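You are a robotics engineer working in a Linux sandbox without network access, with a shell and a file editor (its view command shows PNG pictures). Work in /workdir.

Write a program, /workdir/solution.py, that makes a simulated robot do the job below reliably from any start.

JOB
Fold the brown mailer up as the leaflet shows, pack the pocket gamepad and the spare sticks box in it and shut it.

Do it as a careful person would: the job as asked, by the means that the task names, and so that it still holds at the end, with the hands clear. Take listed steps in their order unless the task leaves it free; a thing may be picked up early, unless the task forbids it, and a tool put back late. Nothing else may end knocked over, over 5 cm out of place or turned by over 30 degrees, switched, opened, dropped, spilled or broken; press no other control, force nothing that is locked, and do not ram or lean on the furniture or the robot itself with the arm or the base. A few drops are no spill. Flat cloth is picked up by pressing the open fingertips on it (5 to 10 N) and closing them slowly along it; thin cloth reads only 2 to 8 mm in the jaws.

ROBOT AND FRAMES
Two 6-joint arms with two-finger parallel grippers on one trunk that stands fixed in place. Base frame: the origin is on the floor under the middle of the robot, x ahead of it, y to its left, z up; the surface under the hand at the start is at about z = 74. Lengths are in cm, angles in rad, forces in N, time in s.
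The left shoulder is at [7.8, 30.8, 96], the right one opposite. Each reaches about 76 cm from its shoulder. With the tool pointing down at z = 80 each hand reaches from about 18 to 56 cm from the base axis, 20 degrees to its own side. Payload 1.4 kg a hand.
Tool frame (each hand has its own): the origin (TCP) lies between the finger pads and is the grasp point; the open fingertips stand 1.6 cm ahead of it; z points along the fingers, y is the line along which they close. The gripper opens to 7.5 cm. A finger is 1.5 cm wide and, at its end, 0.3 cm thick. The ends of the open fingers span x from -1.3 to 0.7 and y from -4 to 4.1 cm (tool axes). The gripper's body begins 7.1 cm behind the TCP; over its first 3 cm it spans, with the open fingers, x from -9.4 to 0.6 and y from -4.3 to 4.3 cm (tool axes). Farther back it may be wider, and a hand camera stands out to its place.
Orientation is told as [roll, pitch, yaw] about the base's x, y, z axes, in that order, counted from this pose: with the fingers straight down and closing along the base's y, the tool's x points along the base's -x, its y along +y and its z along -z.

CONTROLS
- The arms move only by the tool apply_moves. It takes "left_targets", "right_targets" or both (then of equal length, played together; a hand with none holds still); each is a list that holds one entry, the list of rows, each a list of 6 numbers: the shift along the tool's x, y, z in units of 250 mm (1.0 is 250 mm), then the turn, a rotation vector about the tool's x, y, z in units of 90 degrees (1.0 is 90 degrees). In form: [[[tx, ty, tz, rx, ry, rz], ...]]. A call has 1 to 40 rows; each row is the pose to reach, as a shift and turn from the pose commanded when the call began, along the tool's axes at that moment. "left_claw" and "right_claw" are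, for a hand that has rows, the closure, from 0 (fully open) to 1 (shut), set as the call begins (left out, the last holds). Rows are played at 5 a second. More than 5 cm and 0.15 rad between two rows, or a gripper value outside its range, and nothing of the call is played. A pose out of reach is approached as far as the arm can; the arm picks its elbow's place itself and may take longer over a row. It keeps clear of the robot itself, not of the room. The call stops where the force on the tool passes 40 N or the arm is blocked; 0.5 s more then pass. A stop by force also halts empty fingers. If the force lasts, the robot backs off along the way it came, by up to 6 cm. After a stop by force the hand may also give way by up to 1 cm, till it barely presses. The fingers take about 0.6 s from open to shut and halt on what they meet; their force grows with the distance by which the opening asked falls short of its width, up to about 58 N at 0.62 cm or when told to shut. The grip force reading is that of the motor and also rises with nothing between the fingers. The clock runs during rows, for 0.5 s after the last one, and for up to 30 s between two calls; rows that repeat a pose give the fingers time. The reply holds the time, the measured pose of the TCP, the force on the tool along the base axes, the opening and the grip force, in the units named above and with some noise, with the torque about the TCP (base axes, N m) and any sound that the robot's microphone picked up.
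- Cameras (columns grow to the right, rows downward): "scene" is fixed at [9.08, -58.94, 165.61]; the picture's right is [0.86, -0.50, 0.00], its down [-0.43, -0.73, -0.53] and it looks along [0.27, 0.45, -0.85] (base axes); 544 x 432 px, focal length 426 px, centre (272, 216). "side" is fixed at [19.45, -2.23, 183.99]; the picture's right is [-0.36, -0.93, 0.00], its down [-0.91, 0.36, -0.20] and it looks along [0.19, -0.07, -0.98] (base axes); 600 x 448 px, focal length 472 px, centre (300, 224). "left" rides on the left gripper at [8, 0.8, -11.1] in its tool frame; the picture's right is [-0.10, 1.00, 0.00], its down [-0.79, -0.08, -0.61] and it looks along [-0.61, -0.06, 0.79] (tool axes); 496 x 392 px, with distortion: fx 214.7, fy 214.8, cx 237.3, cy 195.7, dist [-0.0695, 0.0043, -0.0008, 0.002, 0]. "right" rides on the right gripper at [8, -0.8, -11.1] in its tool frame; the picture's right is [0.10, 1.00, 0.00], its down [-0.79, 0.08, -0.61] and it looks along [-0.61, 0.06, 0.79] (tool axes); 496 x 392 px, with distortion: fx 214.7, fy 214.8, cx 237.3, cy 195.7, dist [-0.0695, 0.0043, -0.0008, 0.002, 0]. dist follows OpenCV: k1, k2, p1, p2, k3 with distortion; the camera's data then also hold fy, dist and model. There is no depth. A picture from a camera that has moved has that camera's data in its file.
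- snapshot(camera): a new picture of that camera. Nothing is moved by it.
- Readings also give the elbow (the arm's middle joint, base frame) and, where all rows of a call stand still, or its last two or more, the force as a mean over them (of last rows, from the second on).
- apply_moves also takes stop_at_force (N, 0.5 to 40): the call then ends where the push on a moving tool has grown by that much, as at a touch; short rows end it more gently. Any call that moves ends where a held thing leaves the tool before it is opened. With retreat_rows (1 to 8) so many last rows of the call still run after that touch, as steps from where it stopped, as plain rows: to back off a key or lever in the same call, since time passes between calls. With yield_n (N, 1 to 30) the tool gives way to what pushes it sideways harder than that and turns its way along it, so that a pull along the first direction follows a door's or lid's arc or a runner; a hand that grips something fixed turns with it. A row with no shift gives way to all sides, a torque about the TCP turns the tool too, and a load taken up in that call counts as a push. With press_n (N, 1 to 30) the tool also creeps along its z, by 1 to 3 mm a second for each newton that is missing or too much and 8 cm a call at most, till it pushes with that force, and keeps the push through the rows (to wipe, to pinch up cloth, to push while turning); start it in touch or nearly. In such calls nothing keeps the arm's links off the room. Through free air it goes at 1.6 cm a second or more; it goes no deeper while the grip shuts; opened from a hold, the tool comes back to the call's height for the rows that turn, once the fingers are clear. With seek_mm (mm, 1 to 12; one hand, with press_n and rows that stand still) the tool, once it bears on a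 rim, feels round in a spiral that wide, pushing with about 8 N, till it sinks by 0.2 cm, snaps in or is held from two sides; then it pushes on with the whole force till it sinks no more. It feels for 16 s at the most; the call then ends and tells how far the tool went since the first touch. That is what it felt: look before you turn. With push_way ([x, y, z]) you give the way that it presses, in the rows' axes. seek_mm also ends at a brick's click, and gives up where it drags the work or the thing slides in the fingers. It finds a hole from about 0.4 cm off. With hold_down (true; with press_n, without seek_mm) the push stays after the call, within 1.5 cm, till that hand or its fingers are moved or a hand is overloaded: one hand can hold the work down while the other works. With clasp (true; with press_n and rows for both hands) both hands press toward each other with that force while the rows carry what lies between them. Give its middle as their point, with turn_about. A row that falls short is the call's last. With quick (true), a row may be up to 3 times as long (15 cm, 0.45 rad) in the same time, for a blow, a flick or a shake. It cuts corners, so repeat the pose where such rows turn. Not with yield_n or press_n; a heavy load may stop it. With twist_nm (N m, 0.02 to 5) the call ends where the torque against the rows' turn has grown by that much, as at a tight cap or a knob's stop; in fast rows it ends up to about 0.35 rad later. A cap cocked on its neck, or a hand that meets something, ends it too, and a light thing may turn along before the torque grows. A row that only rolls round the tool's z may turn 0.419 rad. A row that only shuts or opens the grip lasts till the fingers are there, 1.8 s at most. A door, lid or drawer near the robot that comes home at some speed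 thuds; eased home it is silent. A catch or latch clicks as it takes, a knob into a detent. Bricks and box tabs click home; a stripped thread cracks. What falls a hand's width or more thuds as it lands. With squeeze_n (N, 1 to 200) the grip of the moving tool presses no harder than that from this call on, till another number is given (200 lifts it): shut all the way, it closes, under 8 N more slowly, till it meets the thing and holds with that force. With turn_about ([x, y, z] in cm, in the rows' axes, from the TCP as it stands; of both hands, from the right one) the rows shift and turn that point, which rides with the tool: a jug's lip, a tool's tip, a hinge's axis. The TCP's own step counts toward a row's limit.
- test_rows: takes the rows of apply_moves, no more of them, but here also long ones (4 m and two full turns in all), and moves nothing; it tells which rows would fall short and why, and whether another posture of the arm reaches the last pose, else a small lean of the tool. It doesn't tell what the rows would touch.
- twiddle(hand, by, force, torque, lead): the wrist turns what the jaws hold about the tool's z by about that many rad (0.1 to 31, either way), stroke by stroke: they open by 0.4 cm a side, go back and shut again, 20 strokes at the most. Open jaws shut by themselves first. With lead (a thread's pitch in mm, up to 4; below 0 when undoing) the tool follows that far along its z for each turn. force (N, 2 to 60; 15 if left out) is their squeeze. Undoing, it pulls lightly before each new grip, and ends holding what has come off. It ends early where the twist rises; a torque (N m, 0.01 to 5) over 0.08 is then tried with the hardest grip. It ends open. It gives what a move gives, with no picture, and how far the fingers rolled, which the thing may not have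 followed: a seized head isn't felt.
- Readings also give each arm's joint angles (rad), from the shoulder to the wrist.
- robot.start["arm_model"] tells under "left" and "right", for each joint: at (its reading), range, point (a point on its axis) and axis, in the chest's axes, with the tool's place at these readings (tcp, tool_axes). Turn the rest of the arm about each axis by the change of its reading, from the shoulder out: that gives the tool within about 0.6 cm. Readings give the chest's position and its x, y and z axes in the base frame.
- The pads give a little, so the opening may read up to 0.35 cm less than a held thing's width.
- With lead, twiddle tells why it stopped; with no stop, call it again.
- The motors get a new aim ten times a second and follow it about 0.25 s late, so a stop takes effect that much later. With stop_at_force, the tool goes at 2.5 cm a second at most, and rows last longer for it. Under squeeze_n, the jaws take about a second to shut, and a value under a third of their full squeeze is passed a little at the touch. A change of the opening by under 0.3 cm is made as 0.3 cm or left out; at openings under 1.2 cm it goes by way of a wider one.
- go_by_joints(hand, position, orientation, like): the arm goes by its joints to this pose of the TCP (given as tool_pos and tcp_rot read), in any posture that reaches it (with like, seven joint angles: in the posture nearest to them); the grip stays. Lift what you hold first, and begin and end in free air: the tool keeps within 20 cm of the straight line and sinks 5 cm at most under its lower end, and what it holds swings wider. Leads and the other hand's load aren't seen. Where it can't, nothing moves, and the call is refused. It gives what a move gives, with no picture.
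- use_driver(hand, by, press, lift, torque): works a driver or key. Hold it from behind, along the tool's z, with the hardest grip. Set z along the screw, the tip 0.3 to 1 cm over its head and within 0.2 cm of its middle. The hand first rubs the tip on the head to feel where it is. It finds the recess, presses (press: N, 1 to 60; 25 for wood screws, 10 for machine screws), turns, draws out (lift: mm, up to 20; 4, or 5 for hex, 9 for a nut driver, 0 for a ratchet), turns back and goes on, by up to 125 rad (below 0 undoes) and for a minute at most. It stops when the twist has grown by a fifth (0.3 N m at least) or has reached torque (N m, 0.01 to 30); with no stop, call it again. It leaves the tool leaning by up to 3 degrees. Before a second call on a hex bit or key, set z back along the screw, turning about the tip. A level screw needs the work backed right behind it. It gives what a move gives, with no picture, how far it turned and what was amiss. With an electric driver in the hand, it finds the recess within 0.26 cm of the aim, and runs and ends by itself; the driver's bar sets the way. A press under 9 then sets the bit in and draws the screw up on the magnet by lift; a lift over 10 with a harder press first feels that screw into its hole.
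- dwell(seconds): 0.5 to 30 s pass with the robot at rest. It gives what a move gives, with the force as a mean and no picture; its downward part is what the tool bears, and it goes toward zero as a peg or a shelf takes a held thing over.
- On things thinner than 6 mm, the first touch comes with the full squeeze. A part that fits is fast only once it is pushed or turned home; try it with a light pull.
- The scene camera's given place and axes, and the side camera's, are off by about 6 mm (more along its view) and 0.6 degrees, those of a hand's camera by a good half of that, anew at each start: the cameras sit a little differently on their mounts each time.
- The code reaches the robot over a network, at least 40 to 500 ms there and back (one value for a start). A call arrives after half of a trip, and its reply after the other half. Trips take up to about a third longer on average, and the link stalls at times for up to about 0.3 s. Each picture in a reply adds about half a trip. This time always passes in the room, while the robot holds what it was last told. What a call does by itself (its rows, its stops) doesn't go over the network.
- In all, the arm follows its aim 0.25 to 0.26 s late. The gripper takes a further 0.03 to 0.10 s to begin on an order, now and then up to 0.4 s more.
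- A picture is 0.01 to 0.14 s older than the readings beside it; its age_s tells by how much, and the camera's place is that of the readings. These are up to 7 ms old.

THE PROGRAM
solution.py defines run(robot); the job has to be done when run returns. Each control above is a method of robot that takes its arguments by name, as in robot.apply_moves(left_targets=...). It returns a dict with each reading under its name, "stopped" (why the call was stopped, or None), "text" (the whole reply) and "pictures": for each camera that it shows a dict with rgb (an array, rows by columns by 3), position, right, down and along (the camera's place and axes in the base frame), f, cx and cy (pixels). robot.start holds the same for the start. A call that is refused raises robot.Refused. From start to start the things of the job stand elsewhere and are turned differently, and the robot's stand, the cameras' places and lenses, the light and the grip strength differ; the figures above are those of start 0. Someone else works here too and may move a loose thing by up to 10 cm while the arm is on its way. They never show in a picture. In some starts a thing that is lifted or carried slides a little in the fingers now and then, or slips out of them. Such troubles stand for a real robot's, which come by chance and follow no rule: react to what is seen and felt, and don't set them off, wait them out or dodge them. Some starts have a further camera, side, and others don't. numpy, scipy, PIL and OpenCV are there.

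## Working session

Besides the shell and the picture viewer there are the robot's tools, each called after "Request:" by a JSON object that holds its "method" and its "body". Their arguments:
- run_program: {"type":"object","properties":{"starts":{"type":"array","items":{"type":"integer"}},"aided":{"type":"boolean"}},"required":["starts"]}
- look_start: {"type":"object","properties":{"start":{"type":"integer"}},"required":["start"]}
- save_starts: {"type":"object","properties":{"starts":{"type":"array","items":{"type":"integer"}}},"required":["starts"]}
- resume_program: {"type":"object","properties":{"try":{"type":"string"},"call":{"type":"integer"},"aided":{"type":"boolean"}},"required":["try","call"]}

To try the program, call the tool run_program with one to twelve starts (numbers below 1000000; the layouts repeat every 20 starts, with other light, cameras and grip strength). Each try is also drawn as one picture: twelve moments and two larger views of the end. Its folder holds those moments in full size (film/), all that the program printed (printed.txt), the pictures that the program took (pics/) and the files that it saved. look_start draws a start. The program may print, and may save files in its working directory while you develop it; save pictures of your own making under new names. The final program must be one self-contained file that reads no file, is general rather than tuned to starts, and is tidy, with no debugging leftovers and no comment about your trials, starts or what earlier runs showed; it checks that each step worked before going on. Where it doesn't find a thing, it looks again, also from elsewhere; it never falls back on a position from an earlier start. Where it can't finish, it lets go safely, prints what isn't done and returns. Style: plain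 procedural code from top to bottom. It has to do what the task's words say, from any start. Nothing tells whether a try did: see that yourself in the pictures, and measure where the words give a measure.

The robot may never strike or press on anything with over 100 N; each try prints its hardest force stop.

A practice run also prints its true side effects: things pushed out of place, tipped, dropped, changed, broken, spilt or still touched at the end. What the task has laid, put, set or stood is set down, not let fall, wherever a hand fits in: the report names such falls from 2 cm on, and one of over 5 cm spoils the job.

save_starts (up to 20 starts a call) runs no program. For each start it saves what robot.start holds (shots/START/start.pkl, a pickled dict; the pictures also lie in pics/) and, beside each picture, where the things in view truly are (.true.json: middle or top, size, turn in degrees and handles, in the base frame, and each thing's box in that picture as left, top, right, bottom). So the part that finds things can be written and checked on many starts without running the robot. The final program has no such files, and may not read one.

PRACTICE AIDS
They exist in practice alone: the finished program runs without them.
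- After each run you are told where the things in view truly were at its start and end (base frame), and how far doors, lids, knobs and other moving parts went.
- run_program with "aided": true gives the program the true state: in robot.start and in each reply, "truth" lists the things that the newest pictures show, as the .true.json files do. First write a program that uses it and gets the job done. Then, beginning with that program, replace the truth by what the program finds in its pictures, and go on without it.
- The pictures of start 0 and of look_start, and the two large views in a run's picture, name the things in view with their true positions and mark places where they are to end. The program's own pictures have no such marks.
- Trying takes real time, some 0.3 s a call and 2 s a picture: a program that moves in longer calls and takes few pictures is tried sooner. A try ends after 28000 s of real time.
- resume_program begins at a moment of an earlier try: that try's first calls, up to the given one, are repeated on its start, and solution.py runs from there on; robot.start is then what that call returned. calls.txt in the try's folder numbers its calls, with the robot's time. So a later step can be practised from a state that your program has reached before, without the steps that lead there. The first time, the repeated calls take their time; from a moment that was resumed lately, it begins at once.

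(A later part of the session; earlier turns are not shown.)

```bash
cd /workdir; cat src/arm.py
```

```text
import contextlib
import re
import numpy as np
import cv2
from scipy.spatial.transform import Rotation

HANDS = ("left", "right")
SIDE = {"left": 1, "right": -1}
DOWN = np.diag([-1.0, 1.0, -1.0])
TIP = np.array([0.0, 0.0, 1.6])
JOINTS = [0, 1, 3, 4, 5, 6]
STIFFNESS = np.array([60.0, 62, 60, 10, 10, 9])
TABLE = 74.0
S = {}


class Failed(Exception):
    """A step went wrong, and may be tried again."""


class GiveUp(Exception):
    """The job can't be finished."""


def expm(v):
    return cv2.Rodrigues(np.asarray(v, float))[0]


def rotvec(R):
    return Rotation.from_matrix(R).as_rotvec()


def rot(axis, deg):
    return expm(np.eye(3)["xyz".index(axis)] * np.radians(deg))


def pose(p=(0, 0, 0), R=np.eye(3)):
    T = np.eye(4)
    T[:3, :3] = R
    T[:3, 3] = p
    return T


def inv(T):
    return pose(-T[:3, :3].T @ T[:3, 3], T[:3, :3].T)


def carry(T, pts):
    return np.asarray(pts, float) @ T[:3, :3].T + T[:3, 3]


def square(R):
    u, _, vt = np.linalg.svd(R)
    return u @ vt


def read_pose(r, hand):
    return pose(r[hand + "_tool_pos"], Rotation.from_euler("xyz", r[hand + "_tcp_rot"]).as_matrix() @ DOWN)


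def fk(hand, q):
    """Tool pose, joint points and joint axes of the ideal arm."""
    m = S["arm"][hand]
    T = pose(S["chest"])
    pts, axes = [], []
    for k in range(6):
        p, a = m["point"][k], m["axis"][k]
        pts.append(T[:3, :3] @ p + T[:3, 3])
        axes.append(T[:3, :3] @ a)
        R = expm(a * (q[k] - m["at"][k]))
        T = T @ pose(p - R @ p, R)
    return T @ m["tool"], np.array(pts), np.array(axes)


def ik(hand, goal, q0=None, spare=0.0):
    """Joint angles of the ideal arm for a tool pose, and how far they miss it. spare is kept from each joint's ends. Where
    the pose can't be had, the fingertips get there and the hand leans otherwise, which up to 17 degrees is no miss."""
    low, high = S["arm"][hand]["range"].T + np.radians(spare) * np.array([[1], [-1]])
    if q0 is None:
        w = carry(goal, [-4.4, 0, -16.6]) - S["chest"] - S["arm"][hand]["point"][0]
        q0 = [-SIDE[hand] * np.arctan2(w[1], w[0]), 0.6, 1.7, 0.5, 1.57, 0.0]
    q = np.clip(q0, low, high)
    for _ in range(60):
        T, pts, axes = fk(hand, q)
        tip = carry(T, TIP)
        e = np.r_[carry(goal, TIP) - tip, 4 * rotvec(goal[:3, :3] @ T[:3, :3].T)]
        J = np.vstack([np.cross(axes, tip - pts).T, 4 * axes.T])
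        for _ in range(2):
            d = np.linalg.solve(J.T @ J + 0.3 * np.eye(6), J.T @ e)
            J[:, ((q <= low) & (d < 0)) | ((q >= high) & (d > 0))] = 0
        if np.abs(d).max() < 1e-4:
            break
        q = np.clip(q + d * min(1, 0.4 / np.abs(d).max()), low, high)
    return q, np.linalg.norm(e[:3]) + 3 * max(0, np.linalg.norm(e[3:]) - 1.2)


def weight_torques(hand, q):
    T, p, a = fk(hand, q)
    places = np.array([p[0], (p[1] + p[2]) / 2, (p[2] + p[3]) / 2, (p[3] + p[4]) / 2, carry(T, [-4.4, 0, -15]), carry(T, [-3.5, 0, -9])])
    kg = np.array([0, 1.4, 1.0, 0.45, 0.4, 0.65])
    levers = np.array([kg[j:] @ (places[j:] - p[j]) for j in range(6)]) / 100
    return np.sum(a * np.cross(levers, [0, 0, -9.81]), 1)


# An arm's errors: joint offsets, sag per N m, backlash (all in degrees), shift and turn of its foot, turn of its camera.
ERROR_MEAN = np.r_[np.zeros(6), 0, 0.05, 0.08, 0.5, 0.6, 0.1, 0.17, 0.06, 0.03, 0.01, 0.05, 0.02, 0, 0, 0, 0, -0.8, np.zeros(7)]
ERROR_SPREAD = np.r_[0.5, 0.6, 0.7, 3, 3, 3, 0.01, 0.05, 0.08, 0.12, 0.25, 0.1, [0.04] * 6, [2.0] * 3, [0.4] * 3, [0.4] * 3, [0.05] * 3]


def joint_errors(hand, q, lean, p):
    return np.radians(p[:6] + p[6:12] * weight_torques(hand, q) + p[12:18] * lean)


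def foot_error(p):
    at = np.array([30.0, 0, 75])
    R = expm(np.radians(p[21:24]))
    return pose(at + p[18:21] - R @ at, R)


def true_pose(hand, q, lean=0.0, p=None):
    """Where the tool truly is at these joint readings; lean is the side of the backlash that each joint is on."""
    p = S["errors"][hand] if p is None else p
    return foot_error(p) @ fk(hand, q + joint_errors(hand, q, lean, p))[0]


def joints_for(hand, T, q0=None):
    """The joint readings at which the tool truly is at T."""
    p = S["errors"][hand]
    q, miss = ik(hand, inv(foot_error(p)) @ T, q0, np.array([3, 3, 22, 11, 7, 7]))
    return q - joint_errors(hand, q, 0.0, p), miss


def joints(hand):
    return np.array(S["reply"][hand + "_joint angles"])[JOINTS]


def leaning(hand):
    return np.clip((joints(hand) - S["told"][hand]) / np.radians(0.2), -1, 1)


def where(hand):
    """The tool's true pose now. What bends the motors beyond their friction also bends the links."""
    q = joints(hand)
    bent = q - S["told"][hand]
    load = STIFFNESS * (bent - np.clip(bent, -S["drag"][hand], S["drag"][hand]))
    return true_pose(hand, q + np.radians(S["errors"][hand][6:12]) * load, leaning(hand))


def begin(robot):
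    r = robot.start
    S.update(robot=robot, chest=np.array(r["chest position"]), reply=r, arm={}, errors={}, told={}, aim={}, goal={}, way={}, drag={},
             trim={}, mount={}, tint={h: (-0.42, 125.0) for h in HANDS}, angles=dict.fromkeys(CREASES, 0.0), box=np.array([34.0, 0, 0]),
             clicks=0, pressed=None, place=None, holder=None, held_by=None, taken=None)
    for h in HANDS:
        m = r["arm_model"][h]
        axes = np.array(m["axis"])[JOINTS]
        S["arm"][h] = dict(at=np.array(m["at"])[JOINTS], point=np.array(m["point"])[JOINTS], range=np.array(m["range"])[JOINTS],
                           axis=axes / np.linalg.norm(axes, axis=1)[:, None], tool=pose(m["tcp"], square(np.array(m["tool_axes"]).T)))
        S["errors"][h] = ERROR_MEAN.copy()
        S["drag"][h] = np.radians([0.22, 0.85, 0.55, 0.55, 0.42, 0.36])
        start_from_here(h)


def spot(tip, yaw=0, lean=(0, 0), push=(0, 0, 0), step=2.5, finger=0, side=1, frame=None):
    """A waypoint: the place of the fingertips, the hand's turn and its lean toward x and y (degrees), the force that it is to
    push with, and the cm a row on the way there. With finger, the place is that of a point so far along the tool's y. It is
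    given in a frame (x, y, yaw) on the table, by default the mailer's; side -1 mirrors it."""
    x, y, turn = S["box"] if frame is None else frame
    w = np.r_[tip, yaw, lean, push, step, finger] * [1, side, 1, side, 1, side, 1, side, 1, 1, side]
    for k in (0, 4, 6):
        w[k:k + 2] = rot("z", turn)[:2, :2] @ w[k:k + 2]
    return w + np.r_[x, y, TABLE, turn, np.zeros(7)]


def attitude(yaw, lean):
    return expm(np.radians([-lean[1], lean[0], 0])) @ rot("z", yaw) @ DOWN


def tool(w):
    R = attitude(w[3], w[4:6])
    return pose(w[:3] - R @ (TIP + [0, w[10], 0]), R)


def turn_and_lean(R):
    tilt = np.cross([0, 0, 1], -R[:, 2])
    tilt *= np.arccos(np.clip(-R[2, 2], -1, 1)) / (np.linalg.norm(tilt) + 1e-9)
    return np.degrees(rotvec(expm(-tilt) @ R @ DOWN)[2]), np.degrees([tilt[1], -tilt[0]])


def start_from_here(hand):
    S["told"][hand] = S["aim"][hand] = joints(hand)
    S["way"][hand] = np.zeros(6)
    S["trim"][hand] = np.zeros(3)
    T = where(hand)
    yaw, lean = turn_and_lean(T[:3, :3])
    S["goal"][hand] = np.r_[carry(T, TIP), yaw, lean, 0, 0, 0, 2.5, 0]


def jump(hand, w):
    """Go through free air to a waypoint, by the joints."""
    q, miss = joints_for(hand, tool(w))
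    if miss > 0.3:
        raise Failed("the %s hand can't reach %s" % (hand, w[:3].round()))
    N = fk(hand, q)[0]
    S["reply"] = S["robot"].go_by_joints(
        hand=hand, position=N[:3, 3].tolist(), like=np.insert(q, 2, 0).tolist(),
        orientation=Rotation.from_matrix(N[:3, :3] @ DOWN).as_euler("xyz").tolist())
    S["told"][hand] = S["aim"][hand] = q
    S["way"][hand] = np.zeros(6)
    S["trim"][hand] = np.zeros(3)
    S["goal"][hand] = w


def send(rows, claws, **options):
    """Play rows of joint angles, the same number for each hand. Tells why, if they were cut short."""
    rows = {h: [S["told"][h]] + list(qs) for h, qs in rows.items()}
    total = 0
    while total < len(next(iter(rows.values()))) - 1:
        steps = [inv(fk(h, qs[total])[0]) @ fk(h, qs[total + 1])[0] for h, qs in rows.items()]
        if any(np.linalg.norm(D[:3, 3]) > 4.9 or np.linalg.norm(rotvec(D[:3, :3])) > 0.147 for D in steps):
            for qs in rows.values():
                qs.insert(total + 1, (qs[total] + qs[total + 1]) / 2)
        else:
            total += 1
    for first in range(0, total, 40):
        args = dict(options)
        for h, qs in rows.items():
            back = inv(fk(h, qs[first])[0])
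            steps = [back @ fk(h, q)[0] for q in qs[first + 1:first + 41]]
            args[h + "_targets"] = [[np.r_[D[:3, 3] / 25, rotvec(D[:3, :3]) / (np.pi / 2)].tolist() for D in steps]]
            if h in claws and first == 0:
                args[h + "_claw"] = float(claws[h])
        S["reply"] = S["robot"].apply_moves(**args)
        S["clicks"] += S["reply"]["text"].count("click")
        if S["reply"]["stopped"]:
            for h in HANDS:
                start_from_here(h)
            return S["reply"]["stopped"]
        short = re.search(r"out of reach.*?row (\d+).*", S["reply"]["text"])
        for h, qs in rows.items():
            k = first + int(short[1]) if short else min(first + 40, total)
            S["told"][h] = (qs[k - 1] + qs[k]) / 2 if short else qs[k]
        if short:
            return short[0]


def move(paths, claws={}, rest=0, again=2, **options):
    """Take each hand through its list of waypoints. The joints are soft, so each is told more than it should do: by what
    the push will bend it, and by its friction. Card that slides off a finger stops a move, which then goes on again."""
    count = max(len(p) for p in paths.values())
    ways = {h: [S["goal"][h]] + list(p) + [p[-1]] * (count - len(p)) for h, p in paths.items()}
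    rows = {h: [] for h in paths}
    aims, senses = dict(S["aim"]), dict(S["way"])
    for i in range(count):
        parts = 1
        for w in ways.values():
            d = w[i + 1] - w[i]
            parts = max(parts, np.linalg.norm(d[:3]) / w[i + 1][9], np.linalg.norm(d[3:6]) / 7.5, np.linalg.norm(d[6:9]) / 4)
        for h, w in ways.items():
            for t in np.linspace(0, 1, int(np.ceil(parts - 0.05)) + 1)[1:]:
                goal = w[i] + t * (w[i + 1] - w[i])
                q, miss = joints_for(h, pose(S["trim"][h]) @ tool(goal), aims[h])
                if miss > 2:
                    raise Failed("the %s hand can't reach %s" % (h, goal[:3].round()))
                T, points, axes = fk(h, q)
                torques = np.cross(axes, carry(T, TIP + [0, goal[10], 0]) - points) @ goal[6:9] / 100
                q = q + torques * (1 / STIFFNESS + np.radians(S["errors"][h][6:12]))
                aims[h], senses[h] = q, np.clip(senses[h] + (q - aims[h]) / np.radians(0.08), -1, 1)
                q = q + senses[h] * (S["drag"][h] + np.radians(S["errors"][h][12:18]))
                rows[h].append(np.clip(q, *(S["arm"][h]["range"].T + [[0.01], [-0.01]])))
    goals = {**S["goal"], **{h: w[-1] for h, w in ways.items()}}
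    S.update(aim=aims, way=senses, goal=dict(goals))
    why = send({h: qs + [qs[-1]] * rest for h, qs in rows.items()}, claws, **options)
    if why and again and "left the tool" in why:
        move({h: [w] for h, w in goals.items()}, claws, rest, again - 1, **options)
    elif why:
        raise Failed(why)


def tip_at(hand):
    """Where the point between the fingertips truly is, in the mailer's frame."""
    return carry(inv(flat_pose(*S["box"])) @ where(hand), TIP + [0, S["goal"][hand][10], 0])


def flat_pose(x, y, yaw):
    return pose([x, y, TABLE], rot("z", yaw))


def off_goal(hand):
    return carry(where(hand), TIP + [0, S["goal"][hand][10], 0]) - S["goal"][hand][:3]


def trim(hand, axes=(1, 1, 1)):
    """Make up, from now on, for what the free hand falls short of its goal."""
    S["trim"][hand] = np.clip(S["trim"][hand] - off_goal(hand) * axes, -0.8, 0.8)


def claw(width):
    return float(np.clip(1 - width / 7.5, 0, 1))


def opening(hand):
    return S["reply"][hand + "_opening"]


def dirs(deg):
    return np.cos(np.radians(deg)), np.sin(np.radians(deg))
```

```bash
cd /workdir; sed -n 340,425p src/job.py; grep -n "def slide" -A32 old/src_v3/job.py
```

```text
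    holder, start = other(hand), S["angles"]["front"] - 1
    clear = {h: spot((x, 15, 10), -90, (0, 30), side=SIDE[h]) for h, x in ((holder, 0), (hand, -8))}
    travel(clear, {holder: 1, hand: 1})
    press_on({holder: spot((2.5, 4, 0.3), -90, (-3, 38), (0, 0, -16), side=SIDE[holder])})
    move({hand: [shifted(at(start, clear=1.0), 6), shifted(at(start, clear=1.0), 1.5)]})
    trim(hand)
    move({hand: [at(start, clear=1.0, step=0.7), at(start, step=0.5)]})
    course = [(22, 3.5, 6, 0.5), (35, 3, 12, 0.7), (50, 1.8, 18, 0.8), *[(a, 0, 19, 1.2) for a in (70, 90, 110, 125)], (142, 0, 24, 1.2)]
    move({hand: [at(start, 3.5 * (start < 45))] + [at(a, along, torque, step=step) for a, along, torque, step in course if a > start]})
    move({hand: [at(152, 0, 48, step=1.2)]}, rest=15)
    move({hand: [at(145, 0, 22), at(125, 0, 11), at(105, 0, 4), at(88), at(80, clear=1.0), shifted(at(80, clear=1.0), 6)]})
    lift_off([holder], 9)
    travel(clear)


def on_lid(hand, lift=0.0, force=0.0, tilt=0.0):
    """A waypoint for holding the edge of the lid, which leans back by tilt."""
    R = rot("y", tilt)
    yaw, lean = turn_and_lean(R @ attitude(-90, (-1, 55 + 5 * lift)))
    return spot(R @ (0, 7.8 + lift, 11.5 + 1.5 * lift) + (5.5, 0, 0), yaw, lean, R @ (0, 0, -force), 1.0, side=SIDE[hand])


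def release():
    """The hand that holds the mailer lets go."""
    hand, S["holder"] = S["holder"], None
    if hand:
        w = shifted(settled(hand), 0, 0)
        move({hand: [w]})
        if S["held_by"] == "lid":
            let_go(hand, 10)
        else:
            move({hand: [backed(shifted(w, 0.7), 6)]})
        travel({hand: beside(hand, S["goal"][hand])})


def hold(hand, part):
    """Keep the mailer in place with this hand: by the edge of its upright lid, or by pressing a side wall's ridge down level."""
    if (S["holder"], S["held_by"]) == (hand, part):
        return
    if S["holder"]:
        release()
        look()
    if part == "lid":
        tilt = np.clip(90 - S["angles"]["back"] - S["angles"]["lid"] / 2, 0, 12)
        travel({hand: backed(on_lid(hand, tilt=tilt), 10)}, {hand: 0})
        move({hand: [shifted(on_lid(hand, tilt=tilt), step=2.5)]})
        trim(hand)
        move({hand: [on_lid(hand, tilt=tilt)]}, {hand: claw(2.0)})
        move({hand: [on_lid(hand, tilt=tilt)]}, {hand: 1}, rest=3, squeeze_n=200)
        if opening(hand) < 0.08:
            raise Failed("the lid isn't in the hand")
        move({hand: [on_lid(hand, 0, 5, tilt), shifted(on_lid(hand, 0, 5), step=0.5)]})
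        S["angles"]["back"] = 90
    else:
        travel({hand: spot((-2.8, 12, 10), -90, (-4, 54), side=SIDE[hand])}, {hand: 1})
        press_on({hand: spot((-2.8, 9.05, 7.05), -90, (-4, 54), (0, 0, -15), side=SIDE[hand])}, height=1.5)
    S.update(holder=hand, held_by=part)
    look()


def drag(target):
    """Take the mailer by its upright lid and draw it to (x, y, yaw)."""
    hand = S["holder"] or "left"
    hold(hand, "lid")
    move({hand: [on_lid(hand), on_lid(hand, 0.5)]})
    S["box"] = target
    move({hand: [on_lid(hand, 0.5), on_lid(hand)]})
    release()


def fold_ear(hand, end):
    """Swing the ear of the back wall (end 1) or of the front wall (end -1) far in, so that it comes to rest about square."""
    def at(angle, torque=0.0, clear=0.0):
        c, s = dirs(angle)
        off = clear + np.interp(angle, [0, 30], [1.0 + 0.3 * end, 0.65])
        lean = [np.interp(angle, [0, 90, 150], v) for v in (([-8, -18, -33], [32, 34, 33]) if end > 0 else ([-8, 0, 5], [25, 25, 24]))]
        return spot((end * (5.95 - 4.1 * s + off * c), 9.5 + 4.1 * c + off * s, 2.4), 72, lean,
                    np.array([-end * c, -s, 0]) * torque / 4.5, 2.0, side=SIDE[hand])

    start = at(-8 + 8 * end, clear=1.2)
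    travel({hand: start + np.r_[rot("z", S["box"][2]) @ (0, 4 * SIDE[hand], 3), np.zeros(8)]}, {hand: 1})
    move({hand: [start]})
    trim(hand)
    move({hand: [at(0), at(20, 4)] + [at(a, 4.5) for a in (40, 60, 80, 100, 118, 135)] + [at(152, 5)]}, rest=15)
    move({hand: [at(135, 3.5), at(115, 2), at(95, 0.5), at(80, clear=0.5), at(75, clear=2.0), spot((-2, 19, 7), 72, (-5, 25), side=SIDE[hand])]})

219:def slide(target, force=7.0):
220-    """Press a finger on each side of the mailer and draw it to (x, y, yaw)."""
221-    def on(hand, frame, push=(0, 0, 0)):
222-        w = spot((2.0, 12.5, 0.3), step=1.5, side=SIDE[hand], frame=frame)
223-        w[3:9] = np.r_[-60 * SIDE[hand], 0, 8 * SIDE[hand], push]
224-        return w
225-
226-    def tips():
227-        return np.array([carry(where(h), TIP)[:2] for h in HANDS])
228-
229-    travel({h: shifted(on(h, S["box"]), 7) for h in HANDS}, {h: 1 for h in HANDS})
230-    press_on({h: on(h, S["box"], (0, 0, -force)) for h in HANDS})
231-    first, start = tips(), S["box"]
232-    for _ in range(3):
233-        now = S["box"]
234-        paths = {h: [] for h in HANDS}
235-        for h in HANDS:
236-            for t in (0, 0.25, 0.5, 0.75, 1):
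237-                way = on(h, now + (t + 0.1) * (target - now))[:2] - on(h, now + t * (target - now))[:2]
238-                paths[h].append(on(h, now + t * (target - now), np.r_[0.42 * force * way / max(np.linalg.norm(way), 0.05), -force]))
239-        move(paths, rest=1)
240-        turn = np.degrees(np.angle(complex(*(tips()[0] - tips()[1])) / complex(*(first[0] - first[1]))))
241-        S["box"] = np.r_[tips().mean(0) + rot("z", turn)[:2, :2] @ (start[:2] - first.mean(0)), start[2] + turn]
242-        if np.all(np.abs(S["box"] - target) < [0.6, 1.0, 2.0]):
243-            break
244-    move({h: [on(h, S["box"], (0, 0, -force))] for h in HANDS})
245-    lift_off(HANDS)
246-
247-
248-def crack(hand, edge, out, top):
249-    """Stand one finger on the card and catch a flap's edge with the other, then tip the hand by top degrees, and the flap
250-    with it. edge is a place on the flap's edge, and out is 1 or -1 as that edge looks along x."""
251-    foot = np.array(edge) - (7.05 * out, 0)
```

```bash
cd /workdir; cat src/dbg.py; cat mk.sh; cat st.py; ls runs/068_start3; cat runs/068_start5/log.txt | cut -c1-220 | tail -80
```

```text
import pickle, base64, zlib, sys
np.set_printoptions(precision=2, suppress=True, linewidth=200)
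SHORT = {"front wall": "front", "back wall": "back", "lid": "lid", "tuck flap": "tuck"}
for _n, _k in (("left", "L"), ("right", "R")):
    SHORT.update({_n + " " + a: b + _k for a, b in {"front ear": "front", "back ear": "back", "outer wall": "outer", "wall top": "top", "inner wall": "inner", "lid wing": "wing"}.items()})
D = dict(box=None, angles={}, things={}, snaps=0, stage=0, said={}, file=None, what="", lastbox=None, fixes=0)


def fm(v, n=1):
    return "(" + ",".join("%.*f" % (n, x) for x in v) + ")"


def log(*a):
    if D["file"] is None:
        D["file"] = open("log.txt", "w", buffering=1)
    print(*a, file=D["file"])


def truth_of(r):
    ang, box = {}, None
    for t in r.get("truth") or []:
        if t["name"] == "brown mailer":
            box = np.r_[t["centre"], (t["yaw"] + 270) % 360 - 180, t["tilt"]]
        elif t["name"][13:] in SHORT and "now" in t:
            ang[SHORT[t["name"][13:]]] = t["now"]
    return box, ang


def note_truth(r):
    box, ang = truth_of(r)
    D["fresh"] = ang
    D["angles"] = {**D["angles"], **ang}
    if box is not None:
        D["box"] = box
    for t in r.get("truth") or []:
        name = {"pocket gamepad": "gamepad", "spare sticks box": "sticks box"}.get(t["name"])
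        if name:
            D["things"] = {**D["things"], name: np.array([*t["centre"], t["yaw"], t["tilt"]])}


def state():
    return {k: v for k, v in S.items() if k not in ("robot", "reply", "views")}


def callers(n=2):
    f, who = sys._getframe(2), []
    while f is not None and len(who) < n:
        if f.f_code.co_name not in ("send", "move", "wrapped", "<listcomp>", "<lambda>", "_send", "repeat", "fold"):
            who.append("%s:%d" % (f.f_code.co_name, f.f_lineno))
        f = f.f_back
    return "<".join(who)


def tell(tag, hands):
    r = S["reply"]
    note_truth(r)
    ch = {k: v for k, v in D["angles"].items() if abs(v - D["said"].get(k, 0)) > 1.4}
    D["said"].update(ch)
    moved = ""
    if D["box"] is not None:
        b = D["box"]
        if D["lastbox"] is None or np.any(abs(b - D["lastbox"]) > [0.25, 0.25, 9, 1.0, 1.5]):
            moved = "BOX%s err%s" % (fm(b[[0, 1, 3, 4]]), fm(S["box"] - b[[0, 1, 3]]))
            D["lastbox"] = b
    for k, v in D["things"].items():
        if np.linalg.norm((v - D["said"].get(k, 0))[:3]) > 0.5:
            moved += " %s%s" % (k[:3].upper(), fm(v))
            D["said"][k] = v
    log("%d %.0f %s" % (S["robot"]._n - 1, r["time_s"], tag), moved, " ".join("%s=%.0f" % kv for kv in sorted(ch.items())), "|",
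        *["%s%s off%s F%s%s" % (h[0], fm(tip_at(h)), fm(off_goal(h)), fm(r[h + "_contact_force"], 0), " w%.2f" % r[h + "_opening"]) for h in hands],
        *[l for l in r["text"].split("\n") if "sound" in l or "click" in l or "heard" in l or "out of reach" in l], r["stopped"] or "")


_send, _view_of, _find_mailer, _find_thing, _repeat, _calibrate, _choose, _run, _fit_arms = send, view_of, find_mailer, find_thing, repeat, calibrate, choose_places, run, fit_arms


def send(rows, claws, **options):
    why = _send(rows, claws, **options)
    tell(callers(), list(rows))
    return why


def photos(hands):
    S["reply"] = S["robot"].dwell(seconds=0.5)
    out = []
    for h in hands:
        r = S["robot"].snapshot(camera=h)
        note_truth(r)
        pickle.dump(dict(what=D["what"], who=callers(3), cam=h, pic=r["pictures"][h], q=joints(h), lean=leaning(h), box=D["box"], angles=D["angles"], fresh=D["fresh"], things=D["things"],
                         t=S["reply"]["time_s"], opening={h: opening(h) for h in HANDS}, S=state()), open("snap%03d.pkl" % D["snaps"], "wb"))
        out.append(dict(view_of(h, r["pictures"][h], joints(h), leaning(h), opening(h)), n=D["snaps"]))
        D["snaps"] += 1
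    return out


def find_mailer(views, names):
    share = _find_mailer(views, names)
    txt = "  LOOK %s share %.2f box %s" % ([v["n"] for v in views], share, fm(S["box"]))
    if D["box"] is None:
        log(txt, " ".join("%s=%.0f" % (n, S["angles"][n]) for n in names))
        return share
    e = S["box"] - D["box"][[0, 1, 3]]
    txt += " err " + fm(e, 2) + " " + " ".join("%s=%.0f/%.0f" % (n, S["angles"][n], D["angles"].get(n, -99)) for n in names)
    if SHADOW:
        if np.any(abs(e) > [0.4, 0.4, 2.0]):
            S["box"] = D["box"][[0, 1, 3]]
            txt += " FIXBOX"
        for n, a in D["angles"].items():
            if abs(S["angles"][n] - a) > (3 if n in ("back", "front") else 8):
                S["angles"][n] = a
                txt += " FIX" + n
        share = 1.0
    log(txt)
    return share


def find_thing(name, views, near=None, floor=0.0):
    place = _find_thing(name, views, near, floor)
    t = D["things"].get(name)
    txt = "  THING %s %s near=%s floor=%.1f -> %s" % (name, [v["n"] for v in views][-3:], near is not None, floor, None if place is None else fm(place))
    if t is not None:
        txt += " true " + fm(t)
        there = abs(t[2] - 74 - floor - 0.9) < 1.0 and (near is None or np.linalg.norm(t[:2] - near[:2]) < (8 if floor else 14))
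        if SHADOW and near is not None:
            if there and (place is None or np.linalg.norm(place[:2] - t[:2]) > 0.7):
                place, txt = t[[0, 1, 3]], txt + " FIXTHING"
            elif not there and place is not None:
                place, txt = None, txt + " FIXGHOST"
    log(txt)
    return place


def fit_arms(views, box):
    res = _fit_arms(views, box)
    log("  CAL", len(views), "residual %.2f" % res.max(), fm(S["box"], 2), None if D["box"] is None else fm(S["box"] - D["box"][[0, 1, 3]], 2))
    return res


def calibrate():
    if SAVED is None:
        _calibrate()


def choose_places():
    if "places" not in S:
        S["places"] = _choose()
        log("  PLACES", fm(S["places"][0]), fm(S["places"][1]))
    return S["places"]


def repeat(what, done, step, *args, rests={}):
    if D.get("depth"):
        log("  NESTED", what, fm(S["box"]))
        print("stage", D["stage"], "re-placed")
        return _repeat(what, done, step, *args, rests=rests)
    D["stage"] += 1
    D["what"] = what
    if D["stage"] < S.get("stage", 0):
        return
    if D["stage"] > STOP:
        raise GiveUp("stop")
    if "views" not in S:
        look()
    S["stage"] = D["stage"]
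    pickle.dump(dict(state(), _n=S["robot"]._n - 1, opening={h: opening(h) for h in HANDS}), open("state_%d.pkl" % D["stage"], "wb"))
    log("STAGE", D["stage"], what, "call", S["robot"]._n - 1)
    count = []
    D["depth"] = 1
    _repeat(what, done, lambda *a: (count.append(1), log("  TRY", len(count)), step(*a)), *args, rests=rests)
    D["depth"] = 0
    if len(count) > 1:
        print("stage", D["stage"], what, "took", len(count))


def run(robot):
    if SAVED is not None:
        globals()["begin"] = restore
    note_truth(robot.start)
    _run(robot)
    log("END", S["reply"]["time_s"])


def restore(robot):
    S.update(pressed=None, place=None)
    S.update(pickle.loads(zlib.decompress(base64.b64decode(SAVED))))
    S.update(robot=robot, reply=robot.dwell(seconds=0.5))


def mark(name):
    pickle.dump(dict(state(), _n=S["robot"]._n - 1, opening={h: opening(h) for h in HANDS}), open("state_%s.pkl" % name, "wb"))
    log("MARK", name, "call", S["robot"]._n - 1)
#!/bin/bash
# mk.sh final | mk.sh SHADOW STOP [extra files]
cd /workdir
if [ "$1" = final ]; then cat src/arm.py src/model.py src/see.py src/job.py > solution.py
else
sh=$1; st=$2; shift; shift
(cat src/arm.py src/model.py src/see.py src/job.py src/dbg.py src/saved.py; echo "SHADOW, STOP = $sh, $st"; for f in "$@"; do cat $f; done) > solution.py
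fi
python3 -m py_compile solution.py; date
import sys,pickle,zlib,base64,glob
if len(sys.argv)<2:
    open('/workdir/src/saved.py','w').write('\n\nSAVED = None\n'); sys.exit()
d=glob.glob('/workdir/runs/%03d_start%s'%(int(sys.argv[1]),sys.argv[2]))[0]
s=pickle.load(open(d+'/state_%s.pkl'%sys.argv[3],'rb'))
open('/workdir/src/saved.py','w').write('\n\nSAVED = "%s"\n'%base64.b64encode(zlib.compress(pickle.dumps(s))).decode())
print(d.split('/')[-1],'call',s['_n'])
calls.txt
film
film.png
log.txt
pics
printed.txt
snap000.pkl
snap001.pkl
snap002.pkl
snap003.pkl
snap004.pkl
snap005.pkl
snap006.pkl
snap007.pkl
snap008.pkl
snap009.pkl
snap010.pkl
snap011.pkl
snap012.pkl
snap013.pkl
snap014.pkl
snap015.pkl
snap016.pkl
snap017.pkl
snap018.pkl
snap019.pkl
snap020.pkl
snap021.pkl
snap022.pkl
snap023.pkl
snap024.pkl
snap025.pkl
snap026.pkl
snap027.pkl
snap028.pkl
snap029.pkl
snap030.pkl
snap031.pkl
snap032.pkl
snap033.pkl
snap034.pkl
snap035.pkl
solution.py
state_1.pkl
state_2.pkl
state_3.pkl
state_4.pkl
state_5.pkl
state_6.pkl
  CAL 18 residual 0.73 (34.59,-3.89,8.60) (-0.01,0.01,-0.40)
  PLACES (31.0,-3.4,0.0) (38.0,-3.4,0.0)
STAGE 1 move the gamepad out of the way call 54
  THING gamepad [15, 16, 17] near=False floor=0.0 -> (53.2,24.3,139.5) true (52.9,24.1,74.8,139.0,0.0)
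  THING sticks box [15, 16, 17] near=False floor=0.0 -> (51.5,-30.3,93.0) true (51.3,-30.2,75.0,-90.0,0.0)
STAGE 2 move the sticks box out of the way call 54
  THING gamepad [15, 16, 17] near=False floor=0.0 -> (53.2,24.3,139.5) true (52.9,24.1,74.8,139.0,0.0)
  THING sticks box [15, 16, 17] near=False floor=0.0 -> (51.5,-30.3,93.0) true (51.3,-30.2,75.0,-90.0,0.0)
STAGE 3 bring the mailer within reach call 54
  TRY 1
55 49 travel:703<slide:899 BOX(34.6,-3.9,9.0,0.0) err(-0.0,0.0,-0.4) GAM(52.9,24.1,74.8,139.0,0.0) STI(51.3,-30.2,75.0,-90.0,0.0)  | l(1.4,11.9,7.5) off(-0.5,-0.7,0.2) F(-2,3,0) w0.00 r(2.0,-12.2,7.9) off(-0.0,0.3,0.6) F
56 50 press_on:708<slide:900   | l(1.5,11.8,1.4) off(-0.4,-0.7,0.2) F(0,0,1) w0.00 r(2.1,-12.2,1.7) off(0.1,0.4,0.5) F(0,-1,1) w0.00 
57 52 press_on:711<slide:900   | l(2.3,12.6,0.4) off(0.2,0.1,0.1) F(-2,-0,12) w0.00 r(2.1,-12.5,0.5) off(0.1,-0.0,0.2) F(-0,-0,12) w0.00 
58 54 slide:911<bring_to:1299 BOX(30.7,-3.2,4.0,0.0) err(3.9,-0.7,4.6)  | l(-0.5,13.7,0.4) off(-1.2,0.3,0.1) F(5,-2,12) w0.00 r(-3.3,-11.4,0.5) off(-0.0,0.3,0.2) F(5,0,10) w0.00 
59 56 slide:911<bring_to:1299 BOX(31.8,-3.9,1.0,0.0) err(-1.4,0.7,1.7)  | l(7.5,10.6,0.5) off(4.2,-1.5,0.2) F(-5,2,4) w0.00 r(2.8,-14.1,0.4) off(0.7,-1.2,0.1) F(2,4,9) w0.00 
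60 58 slide:911<bring_to:1299 BOX(27.3,-1.3,11.0,0.0) err(6.2,-3.1,-18.9)  | l(-5.8,14.9,0.3) off(-3.5,1.9,-0.0) F(7,-2,11) w0.00 r(-0.7,-9.4,0.5) off(-1.6,2.3,0.2) F(5,-1,7) w0.00 
61 62 slide:911<bring_to:1299 BOX(31.0,-5.5,12.0,0.0) err(-2.6,4.1,-7.6)  | l(12.3,5.7,1.4) off(7.0,-4.0,1.1) F(-3,1,0) w0.00 r(6.3,-17.5,0.4) off(3.0,-2.5,0.1) F(-3,2,7) w0.00 
62 65 slide:911<bring_to:1299 BOX(22.8,-1.6,24.0,0.0) err(13.2,-4.7,-33.5)  | l(-11.2,16.4,0.3) off(-5.6,2.6,-0.0) F(8,-4,11) w0.00 r(-4.6,-7.7,0.5) off(-2.9,2.8,0.2) F(6,-4,9) w0.00 
63 67 slide:916<bring_to:1299   | l(2.3,12.7,0.4) off(-1.1,0.6,0.1) F(1,-0,10) w0.00 r(2.0,-12.4,0.4) off(-0.7,0.7,0.1) F(2,2,7) w0.00 
64 68 lift_off:720<slide:917   | l(2.5,12.7,5.2) off(-0.1,0.2,-0.1) F(-1,-0,-3) w0.00 r(2.2,-12.4,5.5) off(0.1,0.1,0.2) F(-1,-1,-2) w0.00 
65 72 travel:703<look:768   | l(5.4,21.2,15.2) off(-0.2,-0.3,0.2) F(0,-1,0) w0.00 r(4.8,-23.6,15.3) off(0.1,0.1,0.3) F(1,-0,1) w0.00 
  LOOK [18, 19] share 0.99 box (23.0,-1.8,23.5) err (0.10,-0.15,0.49) 
  TRY 2
69 77 travel:703<slide:899   | l(1.7,12.5,7.3) off(-0.3,-0.1,-0.0) F(0,1,2) w0.00 r(2.1,-12.3,7.5) off(-0.0,0.2,0.2) F(-1,-0,1) w0.00 
70 78 press_on:708<slide:900   | l(1.6,12.2,4.2) off(-0.2,-0.4,3.0) F(1,0,1) w0.00 r(1.9,-12.3,3.5) off(-0.1,0.2,2.3) F(0,-0,1) w0.00 left hand out of reach, approached as far as the arm can: row 2 (row 2: the arm would 
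71 79 let_go:728<withdraw:1266   | l(1.5,12.5,4.2) off(-0.2,0.1,3.0) F(1,1,1) w1.49 left hand out of reach, approached as far as the arm can: row 1 (row 1: the arm would meet the robot's body; short by 2.9 cm and 0.017 r
73 81 let_go:728<withdraw:1266   | r(2.2,-12.1,0.5) off(0.2,0.3,-0.7) F(1,-1,1) w1.49 
74 82 let_go:729<withdraw:1266   | r(1.9,-12.9,7.8) off(0.2,0.5,-0.3) F(1,1,-1) w1.49 
75 85 travel:703<withdraw:1267   | r(3.1,-25.5,14.4) off(0.0,-0.2,-0.6) F(0,0,1) w1.49 
77 87 travel:703<look:768   | l(14.1,18.1,14.5) off(-0.3,0.2,-0.5) F(-0,-1,-2) w1.49 r(2.9,-25.4,14.6) off(-0.2,-0.1,-0.4) F(-1,-0,-1) w1.49 
  LOOK [20, 21] share 0.99 box (22.9,-1.6,23.5) err (-0.02,-0.02,0.49) 
  TRY 3
81 92 travel:703<slide:899   | l(1.6,12.6,7.2) off(-0.4,-0.1,-0.1) F(-1,2,2) w0.00 r(1.8,-12.5,6.9) off(-0.2,-0.1,-0.4) F(-1,-2,1) w0.00 
82 93 press_on:708<slide:900   | l(1.7,12.6,4.2) off(-0.3,-0.0,3.0) F(0,-0,2) w0.00 r(1.8,-12.5,3.0) off(-0.1,-0.1,1.8) F(1,-0,1) w0.00 left hand out of reach, approached as far as the arm can: row 2 (row 2: the arm woul
83 94 let_go:728<withdraw:1266   | l(1.8,12.8,4.3) off(-0.1,0.2,3.1) F(1,0,1) w1.49 left hand out of reach, approached as far as the arm can: row 1 (row 1: the arm would meet the robot's body; short by 2.5 cm and 0.035 r
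85 95 let_go:728<withdraw:1266   | r(2.1,-12.4,0.9) off(0.2,0.2,-0.3) F(0,-1,2) w1.49 
86 96 let_go:729<withdraw:1266   | r(1.5,-13.3,7.1) off(-0.0,0.1,-1.0) F(1,1,-3) w1.49 
87 100 travel:703<withdraw:1267   | r(3.0,-25.6,13.6) off(-0.1,-0.2,-1.4) F(0,0,1) w1.49 
89 104 travel:703<look:768   | l(14.4,17.9,16.7) off(0.0,0.2,1.7) F(1,-0,1) w1.49 r(3.1,-25.5,14.3) off(-0.2,-0.2,-0.7) F(-0,-0,-1) w1.49 
  LOOK [22, 23] share 0.99 box (22.9,-1.6,23.3) err (0.04,-0.02,0.31) 
  TRY 4
93 110 travel:703<slide:899   | l(2.0,13.0,9.0) off(-0.2,0.5,1.7) F(1,-1,2) w0.00 r(1.8,-12.0,7.0) off(-0.4,0.3,-0.3) F(0,-0,2) w0.00 
94 112 press_on:708<slide:900   | l(2.0,13.1,4.3) off(-0.3,0.6,3.1) F(1,0,1) w0.00 r(1.8,-12.1,1.1) off(-0.3,0.3,-0.1) F(0,-0,2) w0.00 left hand out of reach, approached as far as the arm can: row 3 (row 3: the arm would
95 113 let_go:728<withdraw:1266   | l(2.1,13.2,4.2) off(0.0,0.2,3.0) F(1,0,1) w1.49 left hand out of reach, approached as far as the arm can: row 1 (row 1: the arm would meet the robot's body; short by 0.5 cm and 0.035 r
97 115 let_go:728<withdraw:1266   | r(2.1,-12.1,0.7) off(0.2,0.2,-0.5) F(0,-1,1) w1.49 
98 116 let_go:729<withdraw:1266   | r(1.3,-13.0,7.1) off(-0.2,0.0,-1.0) F(-1,-0,-2) w1.49 
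99 120 travel:703<withdraw:1267   | r(3.3,-25.6,13.7) off(0.1,-0.2,-1.3) F(-1,1,1) w1.49 
101 121 travel:703<look:768   | l(14.1,18.0,14.4) off(-0.3,0.1,-0.6) F(0,-1,-2) w1.49 r(2.9,-25.4,14.0) off(-0.3,-0.2,-1.0) F(-0,-0,-2) w1.49 
  LOOK [24, 25] share 0.99 box (23.0,-1.6,23.3) err (0.10,-0.02,0.31) 
  TRY 5
105 126 travel:703<slide:899   | l(1.6,12.6,7.1) off(-0.4,-0.1,-0.2) F(0,2,1) w0.00 r(2.0,-12.1,7.3) off(-0.1,0.4,0.0) F(2,0,2) w0.00 
106 127 press_on:708<slide:900   | l(1.6,12.7,4.2) off(-0.5,0.0,3.0) F(-0,0,2) w0.00 r(1.8,-12.2,2.9) off(-0.3,0.2,1.7) F(3,0,-1) w0.00 left hand out of reach, approached as far as the arm can: row 2 (row 2: the arm woul
107 129 let_go:728<withdraw:1266   | l(1.7,12.8,4.1) off(-0.0,0.1,2.9) F(1,-0,1) w1.49 left hand out of reach, approached as far as the arm can: row 1 (row 1: the arm would meet the robot's body; short by 2.3 cm and 0.03
109 131 let_go:728<withdraw:1266   | r(2.0,-12.1,0.9) off(0.1,0.3,-0.3) F(0,0,2) w1.49 
110 132 let_go:729<withdraw:1266   | r(1.2,-13.3,7.2) off(-0.1,-0.1,-0.9) F(-1,1,-2) w1.49 
111 135 travel:703<withdraw:1267   | r(3.2,-25.5,13.7) off(0.0,-0.2,-1.3) F(-1,0,1) w1.49 
113 137 travel:703<look:768   | l(14.1,18.1,14.4) off(-0.2,0.2,-0.6) F(1,-0,-2) w1.49 r(2.9,-25.4,14.2) off(-0.2,-0.2,-0.8) F(-0,0,-2) w1.49 
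  LOOK [26, 27] share 0.99 box (23.1,-1.6,23.3) err (0.16,0.04,0.31) 
  TRY 6
117 142 travel:703<slide:899   | l(1.5,12.6,6.8) off(-0.5,-0.1,-0.5) F(0,2,2) w0.00 r(1.7,-12.6,7.1) off(-0.2,-0.2,-0.2) F(2,0,1) w0.00 
118 143 press_on:708<slide:900   | l(1.5,12.5,4.1) off(-0.5,-0.2,2.9) F(0,1,1) w0.00 r(1.6,-12.4,3.0) off(-0.4,-0.1,1.8) F(1,0,2) w0.00 left hand out of reach, approached as far as the arm can: row 2 (row 2: the arm woul
119 144 let_go:728<withdraw:1266   | l(1.6,12.6,4.2) off(0.0,0.1,3.0) F(-0,1,1) w1.49 left hand out of reach, approached as far as the arm can: row 1 (row 1: the arm would meet the robot's body; short by 2.5 cm and 0.035
121 146 let_go:728<withdraw:1266   | r(1.9,-12.0,0.8) off(-0.0,0.5,-0.4) F(-0,-0,2) w1.49 
122 148 let_go:729<withdraw:1266   | r(1.2,-13.4,7.1) off(-0.1,-0.1,-1.0) F(-0,1,-2) w1.49 
123 151 travel:703<withdraw:1267   | r(3.0,-25.5,13.8) off(-0.0,-0.2,-1.2) F(-0,-0,1) w1.49 
125 152 travel:703<look:768   | l(14.1,18.1,14.4) off(-0.1,0.2,-0.6) F(2,-0,-1) w1.49 r(2.9,-25.5,14.3) off(-0.2,-0.3,-0.7) F(-0,-1,-2) w1.49 
  LOOK [28, 29] share 0.99 box (22.9,-1.7,23.3) err (0.04,-0.09,0.31) 
END 155.0
```

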